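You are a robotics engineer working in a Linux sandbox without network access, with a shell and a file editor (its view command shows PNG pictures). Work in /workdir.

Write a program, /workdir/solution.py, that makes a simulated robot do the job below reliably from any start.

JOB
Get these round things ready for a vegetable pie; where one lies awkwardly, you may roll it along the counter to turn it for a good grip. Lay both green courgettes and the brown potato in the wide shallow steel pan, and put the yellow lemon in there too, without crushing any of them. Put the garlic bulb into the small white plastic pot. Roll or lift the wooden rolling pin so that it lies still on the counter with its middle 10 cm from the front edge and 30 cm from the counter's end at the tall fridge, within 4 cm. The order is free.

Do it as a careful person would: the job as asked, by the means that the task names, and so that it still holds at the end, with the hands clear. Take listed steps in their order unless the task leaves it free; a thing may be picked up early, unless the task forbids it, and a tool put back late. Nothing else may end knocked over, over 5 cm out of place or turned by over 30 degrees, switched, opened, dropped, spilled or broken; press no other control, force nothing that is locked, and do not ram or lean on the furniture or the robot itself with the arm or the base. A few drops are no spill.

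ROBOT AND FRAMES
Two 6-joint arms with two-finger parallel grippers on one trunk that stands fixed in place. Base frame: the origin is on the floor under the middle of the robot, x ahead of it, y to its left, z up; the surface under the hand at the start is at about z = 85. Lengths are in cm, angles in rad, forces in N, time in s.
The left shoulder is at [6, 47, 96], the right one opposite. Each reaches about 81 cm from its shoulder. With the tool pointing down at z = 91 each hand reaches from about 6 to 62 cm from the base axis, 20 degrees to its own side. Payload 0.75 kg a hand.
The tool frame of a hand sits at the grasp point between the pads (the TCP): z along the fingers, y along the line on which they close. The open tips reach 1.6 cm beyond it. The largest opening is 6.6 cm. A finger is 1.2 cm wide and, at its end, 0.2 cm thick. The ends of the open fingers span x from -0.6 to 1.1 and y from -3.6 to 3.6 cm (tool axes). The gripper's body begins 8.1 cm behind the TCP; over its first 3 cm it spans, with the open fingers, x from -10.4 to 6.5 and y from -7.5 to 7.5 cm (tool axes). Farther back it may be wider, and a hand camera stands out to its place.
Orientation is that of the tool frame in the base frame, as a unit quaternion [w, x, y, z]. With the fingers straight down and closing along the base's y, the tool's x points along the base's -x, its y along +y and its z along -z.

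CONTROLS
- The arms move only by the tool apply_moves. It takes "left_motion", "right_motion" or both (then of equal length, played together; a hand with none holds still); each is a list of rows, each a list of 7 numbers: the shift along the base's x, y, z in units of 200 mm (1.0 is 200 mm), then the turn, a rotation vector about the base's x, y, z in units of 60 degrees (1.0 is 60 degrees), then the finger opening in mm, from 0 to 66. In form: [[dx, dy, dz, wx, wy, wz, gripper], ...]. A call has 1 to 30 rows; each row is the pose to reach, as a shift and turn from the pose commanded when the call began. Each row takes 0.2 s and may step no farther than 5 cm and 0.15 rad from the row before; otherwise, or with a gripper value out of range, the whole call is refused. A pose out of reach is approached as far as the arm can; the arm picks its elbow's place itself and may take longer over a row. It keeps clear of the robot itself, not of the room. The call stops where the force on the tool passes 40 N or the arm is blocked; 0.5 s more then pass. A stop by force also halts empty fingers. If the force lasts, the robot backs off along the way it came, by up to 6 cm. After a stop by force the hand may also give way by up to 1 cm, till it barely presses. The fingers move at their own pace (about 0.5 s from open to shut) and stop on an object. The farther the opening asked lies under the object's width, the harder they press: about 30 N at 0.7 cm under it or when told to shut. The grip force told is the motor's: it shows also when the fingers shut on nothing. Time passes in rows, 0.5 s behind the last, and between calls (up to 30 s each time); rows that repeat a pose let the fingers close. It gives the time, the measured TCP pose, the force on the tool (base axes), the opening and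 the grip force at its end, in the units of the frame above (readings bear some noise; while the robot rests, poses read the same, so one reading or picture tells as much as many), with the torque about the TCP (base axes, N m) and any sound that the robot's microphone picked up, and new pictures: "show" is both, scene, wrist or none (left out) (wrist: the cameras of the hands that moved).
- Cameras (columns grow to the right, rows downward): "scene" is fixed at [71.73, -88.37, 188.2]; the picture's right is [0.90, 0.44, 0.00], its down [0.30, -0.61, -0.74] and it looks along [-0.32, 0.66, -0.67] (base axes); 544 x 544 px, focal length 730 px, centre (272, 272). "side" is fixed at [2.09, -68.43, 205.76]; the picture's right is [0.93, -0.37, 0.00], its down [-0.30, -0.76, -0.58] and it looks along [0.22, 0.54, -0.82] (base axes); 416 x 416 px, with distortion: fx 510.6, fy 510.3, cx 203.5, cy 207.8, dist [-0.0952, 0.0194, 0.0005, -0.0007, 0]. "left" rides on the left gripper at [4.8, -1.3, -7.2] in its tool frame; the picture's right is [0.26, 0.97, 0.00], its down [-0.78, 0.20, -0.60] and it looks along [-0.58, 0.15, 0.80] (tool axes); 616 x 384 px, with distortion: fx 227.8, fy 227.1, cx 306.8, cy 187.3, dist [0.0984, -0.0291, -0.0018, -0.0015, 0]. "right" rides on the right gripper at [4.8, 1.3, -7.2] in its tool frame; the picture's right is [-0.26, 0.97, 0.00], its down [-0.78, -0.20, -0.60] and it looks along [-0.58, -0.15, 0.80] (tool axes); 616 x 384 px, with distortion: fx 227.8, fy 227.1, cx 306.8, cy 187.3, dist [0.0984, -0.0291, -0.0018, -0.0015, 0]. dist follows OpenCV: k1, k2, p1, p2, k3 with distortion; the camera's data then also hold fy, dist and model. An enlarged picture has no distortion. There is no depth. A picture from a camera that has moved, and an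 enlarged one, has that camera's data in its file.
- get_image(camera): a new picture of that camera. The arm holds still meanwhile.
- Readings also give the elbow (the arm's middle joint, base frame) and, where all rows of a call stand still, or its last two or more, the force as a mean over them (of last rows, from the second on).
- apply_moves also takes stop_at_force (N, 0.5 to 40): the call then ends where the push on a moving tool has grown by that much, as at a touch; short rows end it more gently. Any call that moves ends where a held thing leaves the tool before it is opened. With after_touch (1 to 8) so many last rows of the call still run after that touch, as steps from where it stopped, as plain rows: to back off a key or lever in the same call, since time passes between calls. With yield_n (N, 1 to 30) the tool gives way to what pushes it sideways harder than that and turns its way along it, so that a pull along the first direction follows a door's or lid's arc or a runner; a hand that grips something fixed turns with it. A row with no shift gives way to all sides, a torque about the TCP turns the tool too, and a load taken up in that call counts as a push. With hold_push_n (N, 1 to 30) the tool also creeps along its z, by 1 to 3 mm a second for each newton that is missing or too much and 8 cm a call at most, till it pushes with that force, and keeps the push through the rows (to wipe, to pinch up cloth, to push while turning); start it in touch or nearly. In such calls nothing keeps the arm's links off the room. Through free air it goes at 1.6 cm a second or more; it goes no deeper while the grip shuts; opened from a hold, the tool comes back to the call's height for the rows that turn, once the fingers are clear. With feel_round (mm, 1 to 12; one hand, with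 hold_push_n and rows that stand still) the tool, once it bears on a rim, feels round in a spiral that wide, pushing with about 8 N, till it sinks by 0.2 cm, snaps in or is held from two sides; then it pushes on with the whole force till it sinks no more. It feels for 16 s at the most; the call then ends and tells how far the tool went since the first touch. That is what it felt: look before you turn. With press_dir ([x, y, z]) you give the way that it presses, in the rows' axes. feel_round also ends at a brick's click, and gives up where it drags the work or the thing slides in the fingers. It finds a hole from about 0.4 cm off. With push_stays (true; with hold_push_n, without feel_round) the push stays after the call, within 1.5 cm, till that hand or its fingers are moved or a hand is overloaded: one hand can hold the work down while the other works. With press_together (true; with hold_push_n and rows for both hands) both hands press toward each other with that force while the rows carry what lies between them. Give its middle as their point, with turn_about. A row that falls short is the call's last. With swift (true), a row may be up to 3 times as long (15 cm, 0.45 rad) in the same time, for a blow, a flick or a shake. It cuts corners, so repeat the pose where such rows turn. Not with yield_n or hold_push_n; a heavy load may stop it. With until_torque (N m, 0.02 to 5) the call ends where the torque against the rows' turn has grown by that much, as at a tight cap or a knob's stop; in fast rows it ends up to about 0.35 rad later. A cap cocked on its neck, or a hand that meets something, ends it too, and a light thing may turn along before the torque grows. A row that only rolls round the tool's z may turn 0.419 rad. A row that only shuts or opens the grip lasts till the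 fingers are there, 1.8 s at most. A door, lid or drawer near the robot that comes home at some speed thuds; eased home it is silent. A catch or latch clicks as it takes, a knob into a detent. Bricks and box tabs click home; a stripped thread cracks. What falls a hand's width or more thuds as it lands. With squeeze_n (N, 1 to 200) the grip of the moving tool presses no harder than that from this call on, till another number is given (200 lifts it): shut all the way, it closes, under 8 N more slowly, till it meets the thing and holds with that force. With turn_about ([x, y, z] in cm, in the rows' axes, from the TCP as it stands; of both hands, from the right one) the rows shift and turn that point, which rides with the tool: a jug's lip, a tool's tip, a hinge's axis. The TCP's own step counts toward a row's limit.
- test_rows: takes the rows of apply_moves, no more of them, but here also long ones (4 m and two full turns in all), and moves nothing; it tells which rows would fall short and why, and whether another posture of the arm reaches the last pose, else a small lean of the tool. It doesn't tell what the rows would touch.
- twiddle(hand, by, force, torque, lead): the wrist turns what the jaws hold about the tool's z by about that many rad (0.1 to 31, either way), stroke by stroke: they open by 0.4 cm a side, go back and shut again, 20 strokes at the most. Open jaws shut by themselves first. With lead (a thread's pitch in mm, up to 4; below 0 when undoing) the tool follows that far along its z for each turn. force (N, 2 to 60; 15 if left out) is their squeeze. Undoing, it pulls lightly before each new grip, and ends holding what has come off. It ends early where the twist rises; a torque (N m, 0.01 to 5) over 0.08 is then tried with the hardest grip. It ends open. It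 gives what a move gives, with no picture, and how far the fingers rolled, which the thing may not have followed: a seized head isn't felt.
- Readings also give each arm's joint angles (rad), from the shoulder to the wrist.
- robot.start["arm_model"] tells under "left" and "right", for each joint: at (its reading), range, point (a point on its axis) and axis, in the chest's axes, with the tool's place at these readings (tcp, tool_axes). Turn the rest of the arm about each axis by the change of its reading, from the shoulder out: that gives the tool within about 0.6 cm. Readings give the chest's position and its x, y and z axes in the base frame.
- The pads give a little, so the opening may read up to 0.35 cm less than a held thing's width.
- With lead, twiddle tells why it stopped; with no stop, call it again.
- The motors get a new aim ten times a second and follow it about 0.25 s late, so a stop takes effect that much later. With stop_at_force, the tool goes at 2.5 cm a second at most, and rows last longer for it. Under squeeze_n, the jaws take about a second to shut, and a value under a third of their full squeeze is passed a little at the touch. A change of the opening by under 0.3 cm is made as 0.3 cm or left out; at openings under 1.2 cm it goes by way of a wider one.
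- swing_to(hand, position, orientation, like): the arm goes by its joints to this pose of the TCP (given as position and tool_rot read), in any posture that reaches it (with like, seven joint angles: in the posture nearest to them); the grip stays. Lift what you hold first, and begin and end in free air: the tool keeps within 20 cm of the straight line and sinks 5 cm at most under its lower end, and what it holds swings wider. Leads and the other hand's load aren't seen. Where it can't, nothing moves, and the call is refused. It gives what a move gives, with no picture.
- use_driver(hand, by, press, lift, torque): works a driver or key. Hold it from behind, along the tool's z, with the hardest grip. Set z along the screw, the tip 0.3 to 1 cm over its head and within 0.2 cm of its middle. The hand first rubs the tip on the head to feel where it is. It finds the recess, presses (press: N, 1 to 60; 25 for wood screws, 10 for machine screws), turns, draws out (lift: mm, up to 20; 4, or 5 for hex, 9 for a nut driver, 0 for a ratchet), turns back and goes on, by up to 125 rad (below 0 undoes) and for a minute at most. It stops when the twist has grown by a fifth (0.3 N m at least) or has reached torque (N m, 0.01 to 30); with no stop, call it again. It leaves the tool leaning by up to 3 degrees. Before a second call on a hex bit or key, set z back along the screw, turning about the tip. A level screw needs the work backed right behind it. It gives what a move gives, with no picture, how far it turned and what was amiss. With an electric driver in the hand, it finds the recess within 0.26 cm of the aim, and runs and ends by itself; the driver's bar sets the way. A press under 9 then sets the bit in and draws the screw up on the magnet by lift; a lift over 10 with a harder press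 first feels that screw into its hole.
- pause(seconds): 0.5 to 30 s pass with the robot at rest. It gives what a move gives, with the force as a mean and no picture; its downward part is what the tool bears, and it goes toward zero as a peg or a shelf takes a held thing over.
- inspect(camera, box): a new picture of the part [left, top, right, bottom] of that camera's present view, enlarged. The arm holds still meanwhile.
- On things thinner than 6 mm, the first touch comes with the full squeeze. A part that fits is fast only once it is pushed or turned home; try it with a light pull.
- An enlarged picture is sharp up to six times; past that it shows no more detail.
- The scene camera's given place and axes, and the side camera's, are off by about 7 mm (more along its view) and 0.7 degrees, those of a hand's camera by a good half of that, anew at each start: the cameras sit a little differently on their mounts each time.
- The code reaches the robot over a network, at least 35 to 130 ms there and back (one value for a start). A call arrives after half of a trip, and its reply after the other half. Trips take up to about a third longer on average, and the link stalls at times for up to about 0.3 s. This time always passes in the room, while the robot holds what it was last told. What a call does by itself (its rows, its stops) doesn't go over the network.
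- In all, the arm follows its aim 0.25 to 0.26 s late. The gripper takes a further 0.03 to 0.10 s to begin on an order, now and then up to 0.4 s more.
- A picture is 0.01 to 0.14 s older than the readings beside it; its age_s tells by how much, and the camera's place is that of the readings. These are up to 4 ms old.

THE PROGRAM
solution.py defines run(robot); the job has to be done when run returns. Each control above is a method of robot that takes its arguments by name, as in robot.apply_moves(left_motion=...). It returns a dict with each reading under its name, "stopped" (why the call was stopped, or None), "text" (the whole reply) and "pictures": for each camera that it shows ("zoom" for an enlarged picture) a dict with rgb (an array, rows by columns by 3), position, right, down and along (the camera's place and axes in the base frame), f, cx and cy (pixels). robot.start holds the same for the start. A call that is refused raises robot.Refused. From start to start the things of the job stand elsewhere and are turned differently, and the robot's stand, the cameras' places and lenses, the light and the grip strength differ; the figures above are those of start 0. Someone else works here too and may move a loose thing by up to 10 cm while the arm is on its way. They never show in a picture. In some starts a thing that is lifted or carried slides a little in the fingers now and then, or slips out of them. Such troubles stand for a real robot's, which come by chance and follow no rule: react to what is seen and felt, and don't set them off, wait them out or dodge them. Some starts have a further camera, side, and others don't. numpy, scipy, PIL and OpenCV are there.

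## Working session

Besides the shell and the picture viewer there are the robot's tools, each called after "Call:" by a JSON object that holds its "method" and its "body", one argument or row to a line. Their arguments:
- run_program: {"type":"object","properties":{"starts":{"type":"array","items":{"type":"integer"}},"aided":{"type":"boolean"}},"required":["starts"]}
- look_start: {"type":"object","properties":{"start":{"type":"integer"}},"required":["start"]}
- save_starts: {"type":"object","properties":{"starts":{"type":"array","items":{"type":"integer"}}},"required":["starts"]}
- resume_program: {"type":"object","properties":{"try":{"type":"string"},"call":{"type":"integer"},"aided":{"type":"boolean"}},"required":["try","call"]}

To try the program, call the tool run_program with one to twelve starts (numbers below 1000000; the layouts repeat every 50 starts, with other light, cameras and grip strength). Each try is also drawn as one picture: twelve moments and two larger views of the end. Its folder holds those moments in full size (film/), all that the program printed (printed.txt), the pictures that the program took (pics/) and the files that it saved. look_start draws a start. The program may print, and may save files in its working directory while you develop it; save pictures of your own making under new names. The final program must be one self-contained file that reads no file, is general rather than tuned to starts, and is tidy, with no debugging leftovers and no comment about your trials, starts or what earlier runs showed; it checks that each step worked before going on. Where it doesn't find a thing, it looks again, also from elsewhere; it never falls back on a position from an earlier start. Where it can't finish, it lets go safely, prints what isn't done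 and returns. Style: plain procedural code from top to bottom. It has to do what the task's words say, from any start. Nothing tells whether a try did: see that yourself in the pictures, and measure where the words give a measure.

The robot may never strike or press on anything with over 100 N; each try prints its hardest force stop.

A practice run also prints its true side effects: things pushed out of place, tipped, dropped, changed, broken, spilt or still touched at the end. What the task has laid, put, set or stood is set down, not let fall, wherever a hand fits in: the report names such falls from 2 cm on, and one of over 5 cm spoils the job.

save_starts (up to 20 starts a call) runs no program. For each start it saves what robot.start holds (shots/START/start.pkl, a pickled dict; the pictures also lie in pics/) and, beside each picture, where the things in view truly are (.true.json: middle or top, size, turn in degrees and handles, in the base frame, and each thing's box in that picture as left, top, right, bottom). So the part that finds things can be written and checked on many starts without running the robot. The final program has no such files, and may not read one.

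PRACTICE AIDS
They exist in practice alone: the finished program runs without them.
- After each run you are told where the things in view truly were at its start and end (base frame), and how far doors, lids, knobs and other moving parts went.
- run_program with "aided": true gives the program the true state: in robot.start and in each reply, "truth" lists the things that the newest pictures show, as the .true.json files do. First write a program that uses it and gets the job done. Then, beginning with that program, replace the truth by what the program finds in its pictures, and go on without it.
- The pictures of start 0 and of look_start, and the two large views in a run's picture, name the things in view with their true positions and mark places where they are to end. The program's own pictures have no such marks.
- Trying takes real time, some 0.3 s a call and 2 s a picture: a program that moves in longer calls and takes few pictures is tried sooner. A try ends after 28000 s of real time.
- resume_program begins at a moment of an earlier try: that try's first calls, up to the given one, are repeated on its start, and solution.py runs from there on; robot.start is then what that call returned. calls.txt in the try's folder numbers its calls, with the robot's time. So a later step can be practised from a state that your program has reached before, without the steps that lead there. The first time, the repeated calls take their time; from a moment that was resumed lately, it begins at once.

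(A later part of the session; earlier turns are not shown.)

Call:
{"method": "run_program", "body": {
  "starts": [1003,1112,1225,1331,1443,1547]
}}

```text
start 1003: the program ran to its end; ended at 367 s after 202 calls; force stops 0; side effects: none; picture: runs/038_start1003/film.png
truly, at the start (base frame, cm): courgette middle [51.1, -12.4, 87.1], turned 62.0 degrees; wide steel pan middle [47.3, 15.9, 88.2], turned -88.0 degrees; courgette middle [48.9, 40.3, 87.1], turned -12.0 degrees; unpeeled potato middle [26.9, 53.8, 87.4], turned -50.0 degrees; garlic middle [38.5, 47.1, 87.1], turned -80.0 degrees; deli pot middle [57.7, 54.6, 88.1], turned -28.0 degrees; lemon middle [36.4, -22.0, 87.6], turned -179.0 degrees; rolling pin middle [24.4, 22.5, 87.6], turned -89.0 degrees; cooled counter top top [61.0, -35.0, 85.0], turned -90.0 degrees; mince portion middle [56.0, -43.0, 88.9], turned -174.0 degrees; mince portion middle [56.0, -53.0, 88.9], turned 67.0 degrees; mince portion middle [56.0, -63.0, 88.9], turned 56.0 degrees; wiping cloth middle [35.2, -75.1, 85.0], its own corners [[21.3, -64.4, 85.1], [24.2, -88.2, 85.1], [48.2, -85.5, 85.1], [45.4, -61.8, 85.1]], 100% lying open; prep board middle [61.0, -53.0, 85.9], turned -88.0 degrees
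truly, at the end (base frame, cm): courgette middle [47.8, 22.7, 87.1], turned 21.0 degrees; wide steel pan middle [47.3, 15.9, 88.2], turned -88.0 degrees; courgette middle [47.6, 16.1, 87.5], turned 6.0 degrees; unpeeled potato middle [52.3, 8.5, 87.8], turned -46.0 degrees; garlic middle [57.4, 56.0, 87.4], turned -16.0 degrees; deli pot middle [57.2, 55.0, 88.1], turned -28.0 degrees; lemon middle [43.0, 8.8, 88.0], turned -154.0 degrees; rolling pin middle [27.6, 30.7, 87.5], turned -93.0 degrees; cooled counter top top [61.0, -35.0, 85.0], turned -90.0 degrees
truly, parts that move: top cold drawer slides from 0 (shut) to 460 (open) mm: 0 at the start, 0 to 0 on the way, 0 at the end
All is in place.

start 1112: the program ran to its end; ended at 306 s after 172 calls; force stops 0; side effects: none; picture: runs/038_start1112/film.png
truly, at the start (base frame, cm): courgette middle [52.1, -27.3, 87.1], turned -99.0 degrees; wide steel pan middle [53.0, 6.0, 88.2], turned -90.0 degrees; courgette middle [47.0, 36.9, 87.1], turned 95.0 degrees; unpeeled potato middle [32.4, 38.6, 87.4], turned 157.0 degrees; garlic middle [39.2, 50.6, 87.1], turned 62.0 degrees; deli pot middle [61.0, 40.5, 88.1], turned 148.0 degrees; lemon middle [39.9, -25.8, 87.6], turned -19.0 degrees; rolling pin middle [31.1, 7.6, 87.6], turned 88.0 degrees; cooled counter top top [66.0, -40.0, 85.0], turned -90.0 degrees; mince portion middle [61.0, -48.0, 88.9], turned -174.0 degrees; mince portion middle [61.0, -58.0, 88.9], turned 67.0 degrees
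truly, at the end (base frame, cm): courgette middle [56.9, 0.7, 87.5], turned -117.0 degrees; wide steel pan middle [53.0, 6.0, 88.2], turned -90.0 degrees; courgette middle [52.6, 14.1, 87.5], turned -178.0 degrees; unpeeled potato middle [49.3, 7.1, 87.8], turned 131.0 degrees; garlic middle [61.4, 41.5, 87.4], turned 72.0 degrees; deli pot middle [60.8, 41.6, 88.1], turned 143.0 degrees; lemon middle [46.5, -2.0, 88.0], turned -5.0 degrees; rolling pin middle [35.6, 24.6, 87.5], turned 92.0 degrees; cooled counter top top [66.0, -40.0, 85.0], turned -90.0 degrees
truly, parts that move: top cold drawer slides from 0 (shut) to 460 (open) mm: 0 at the start, 0 to 0 on the way, 0 at the end
All is in place.

start 1225: the program ran to its end; ended at 438 s after 235 calls; force stops 0; side effects: none; picture: runs/038_start1225/film.png
truly, at the start (base frame, cm): courgette middle [50.6, -36.7, 87.1], turned 60.0 degrees; wide steel pan middle [58.9, -4.3, 88.2], turned -175.0 degrees; courgette middle [37.6, 18.8, 87.1], turned -5.0 degrees; unpeeled potato middle [29.2, 36.6, 87.4], turned -78.0 degrees; garlic middle [37.9, 26.3, 87.1], turned -33.0 degrees; deli pot middle [56.1, 32.5, 88.1], turned 109.0 degrees; lemon middle [39.1, -29.6, 87.6], turned -101.0 degrees; rolling pin middle [29.6, -6.5, 87.6], turned 88.0 degrees; cooled counter top top [66.0, -50.0, 85.0], turned -90.0 degrees
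truly, at the end (base frame, cm): courgette middle [56.6, -3.1, 87.5], turned 22.0 degrees; wide steel pan middle [58.8, -4.3, 88.2], turned -175.0 degrees; courgette middle [62.1, -7.8, 87.5], turned -145.0 degrees; unpeeled potato middle [51.0, 1.1, 87.8], turned -68.0 degrees; garlic middle [55.4, 32.5, 87.4], turned 35.0 degrees; deli pot middle [55.8, 32.3, 88.1], turned 107.0 degrees; lemon middle [50.3, -11.4, 87.9], turned -167.0 degrees; rolling pin middle [34.3, 14.8, 87.6], turned 93.0 degrees; cooled counter top top [66.0, -50.0, 85.0], turned -90.0 degrees
truly, parts that move: top cold drawer slides from 0 (shut) to 460 (open) mm: 0 at the start, 0 to 0 on the way, 0 at the end
All is in place.

start 1331: the program ran to its end; ended at 463 s after 246 calls; force stops 0; side effects: none; picture: runs/038_start1331/film.png
truly, at the start (base frame, cm): courgette middle [41.5, -39.9, 87.1], turned 104.0 degrees; wide steel pan middle [54.4, -6.7, 88.2], turned 175.0 degrees; courgette middle [47.1, 16.6, 87.1], turned 1.0 degrees; unpeeled potato middle [29.2, 19.7, 87.4], turned 143.0 degrees; garlic middle [38.1, 29.8, 87.1], turned 27.0 degrees; deli pot middle [67.5, 19.7, 88.1], turned 91.0 degrees; lemon middle [30.9, -55.4, 87.6], turned -135.0 degrees; rolling pin middle [29.3, -8.7, 87.6], turned 92.0 degrees; cooled counter top top [66.0, -40.0, 85.0], turned -90.0 degrees
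truly, at the end (base frame, cm): courgette middle [55.2, -6.9, 87.1], turned 73.0 degrees; wide steel pan middle [54.4, -6.7, 88.2], turned 175.0 degrees; courgette middle [45.4, -6.5, 87.5], turned -76.0 degrees; unpeeled potato middle [48.9, -1.7, 87.8], turned 131.0 degrees; garlic middle [67.7, 20.0, 87.4], turned 69.0 degrees; deli pot middle [67.0, 20.4, 88.1], turned 90.0 degrees; lemon middle [61.7, -10.8, 88.0], turned -157.0 degrees; rolling pin middle [34.2, 26.3, 87.6], turned 60.0 degrees; cooled counter top top [66.0, -40.0, 85.0], turned -90.0 degrees
truly, parts that move: top cold drawer slides from 0 (shut) to 460 (open) mm: 0 at the start, 0 to 0 on the way, 0 at the end
All is in place.

start 1443: the program ran to its end; ended at 540 s after 272 calls; force stops 0; side effects: none; picture: runs/038_start1443/film.png
truly, at the start (base frame, cm): courgette middle [54.2, -28.7, 87.1], turned 0.0 degrees; wide steel pan middle [64.7, -9.7, 88.2], turned -4.0 degrees; courgette middle [57.4, 11.1, 87.1], turned -174.0 degrees; unpeeled potato middle [34.1, 29.7, 87.4], turned 68.0 degrees; garlic middle [49.8, 21.8, 87.1], turned 120.0 degrees; deli pot middle [68.1, 22.5, 88.1], turned 73.0 degrees; lemon middle [37.0, -54.8, 87.6], turned 155.0 degrees; rolling pin middle [35.4, -13.2, 87.6], turned -101.0 degrees; cooled counter top top [71.0, -40.0, 85.0], turned -90.0 degrees
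truly, at the end (base frame, cm): courgette middle [68.6, -14.5, 87.5], turned 24.0 degrees; wide steel pan middle [64.7, -9.9, 88.2], turned -4.0 degrees; courgette middle [65.1, -9.3, 87.1], turned -140.0 degrees; unpeeled potato middle [59.6, -2.6, 87.8], turned -118.0 degrees; garlic middle [68.3, 23.0, 87.4], turned 118.0 degrees; deli pot middle [67.6, 22.7, 88.1], turned 75.0 degrees; lemon middle [54.8, -9.9, 87.9], turned 173.0 degrees; rolling pin middle [41.1, 25.6, 87.5], turned -89.0 degrees; cooled counter top top [71.0, -40.0, 85.0], turned -90.0 degrees
truly, parts that move: top cold drawer slides from 0 (shut) to 460 (open) mm: 0 at the start, 0 to 0 on the way, 0 at the end
All is in place.

start 1547: the program ran to its end; ended at 343 s after 184 calls; force stops 0; side effects: none; picture: runs/038_start1547/film.png
truly, at the start (base frame, cm): courgette middle [53.0, -25.3, 87.1], turned 0.0 degrees; wide steel pan middle [58.3, -3.5, 88.2], turned 101.0 degrees; courgette middle [62.5, 22.5, 87.1], turned -179.0 degrees; unpeeled potato middle [36.4, 36.9, 87.4], turned 168.0 degrees; garlic middle [44.8, 41.7, 87.1], turned 100.0 degrees; deli pot middle [65.0, 32.8, 88.1], turned -158.0 degrees; lemon middle [48.6, -33.5, 87.6], turned -56.0 degrees; rolling pin middle [34.7, -3.4, 87.6], turned 83.0 degrees; cooled counter top top [71.0, -35.0, 85.0], turned -90.0 degrees
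truly, at the end (base frame, cm): courgette middle [59.9, -12.1, 87.5], turned 12.0 degrees; wide steel pan middle [58.3, -3.5, 88.2], turned 101.0 degrees; courgette middle [59.7, 2.0, 87.1], turned 143.0 degrees; unpeeled potato middle [50.8, 0.8, 87.8], turned -169.0 degrees; garlic middle [64.8, 32.7, 87.4], turned 68.0 degrees; deli pot middle [64.5, 32.3, 88.1], turned -149.0 degrees; lemon middle [52.0, -6.1, 88.0], turned 7.0 degrees; rolling pin middle [39.3, 30.0, 87.6], turned 80.0 degrees; cooled counter top top [71.0, -35.0, 85.0], turned -90.0 degrees
truly, parts that move: top cold drawer slides from 0 (shut) to 460 (open) mm: 0 at the start, 0 to 0 on the way, 0 at the end
All is in place.
```

View /workdir/runs/037_start44/film.png

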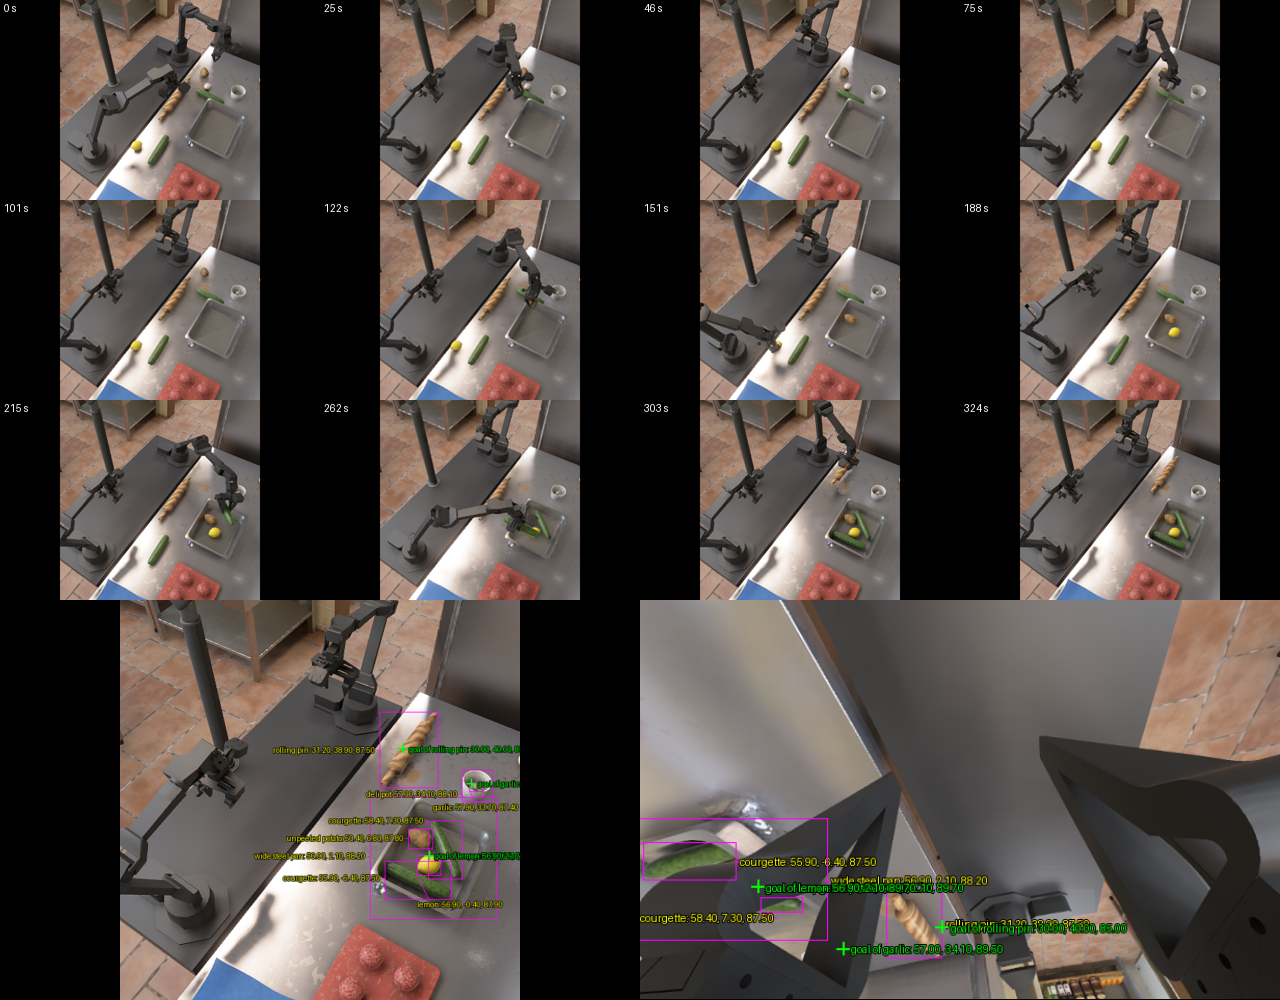

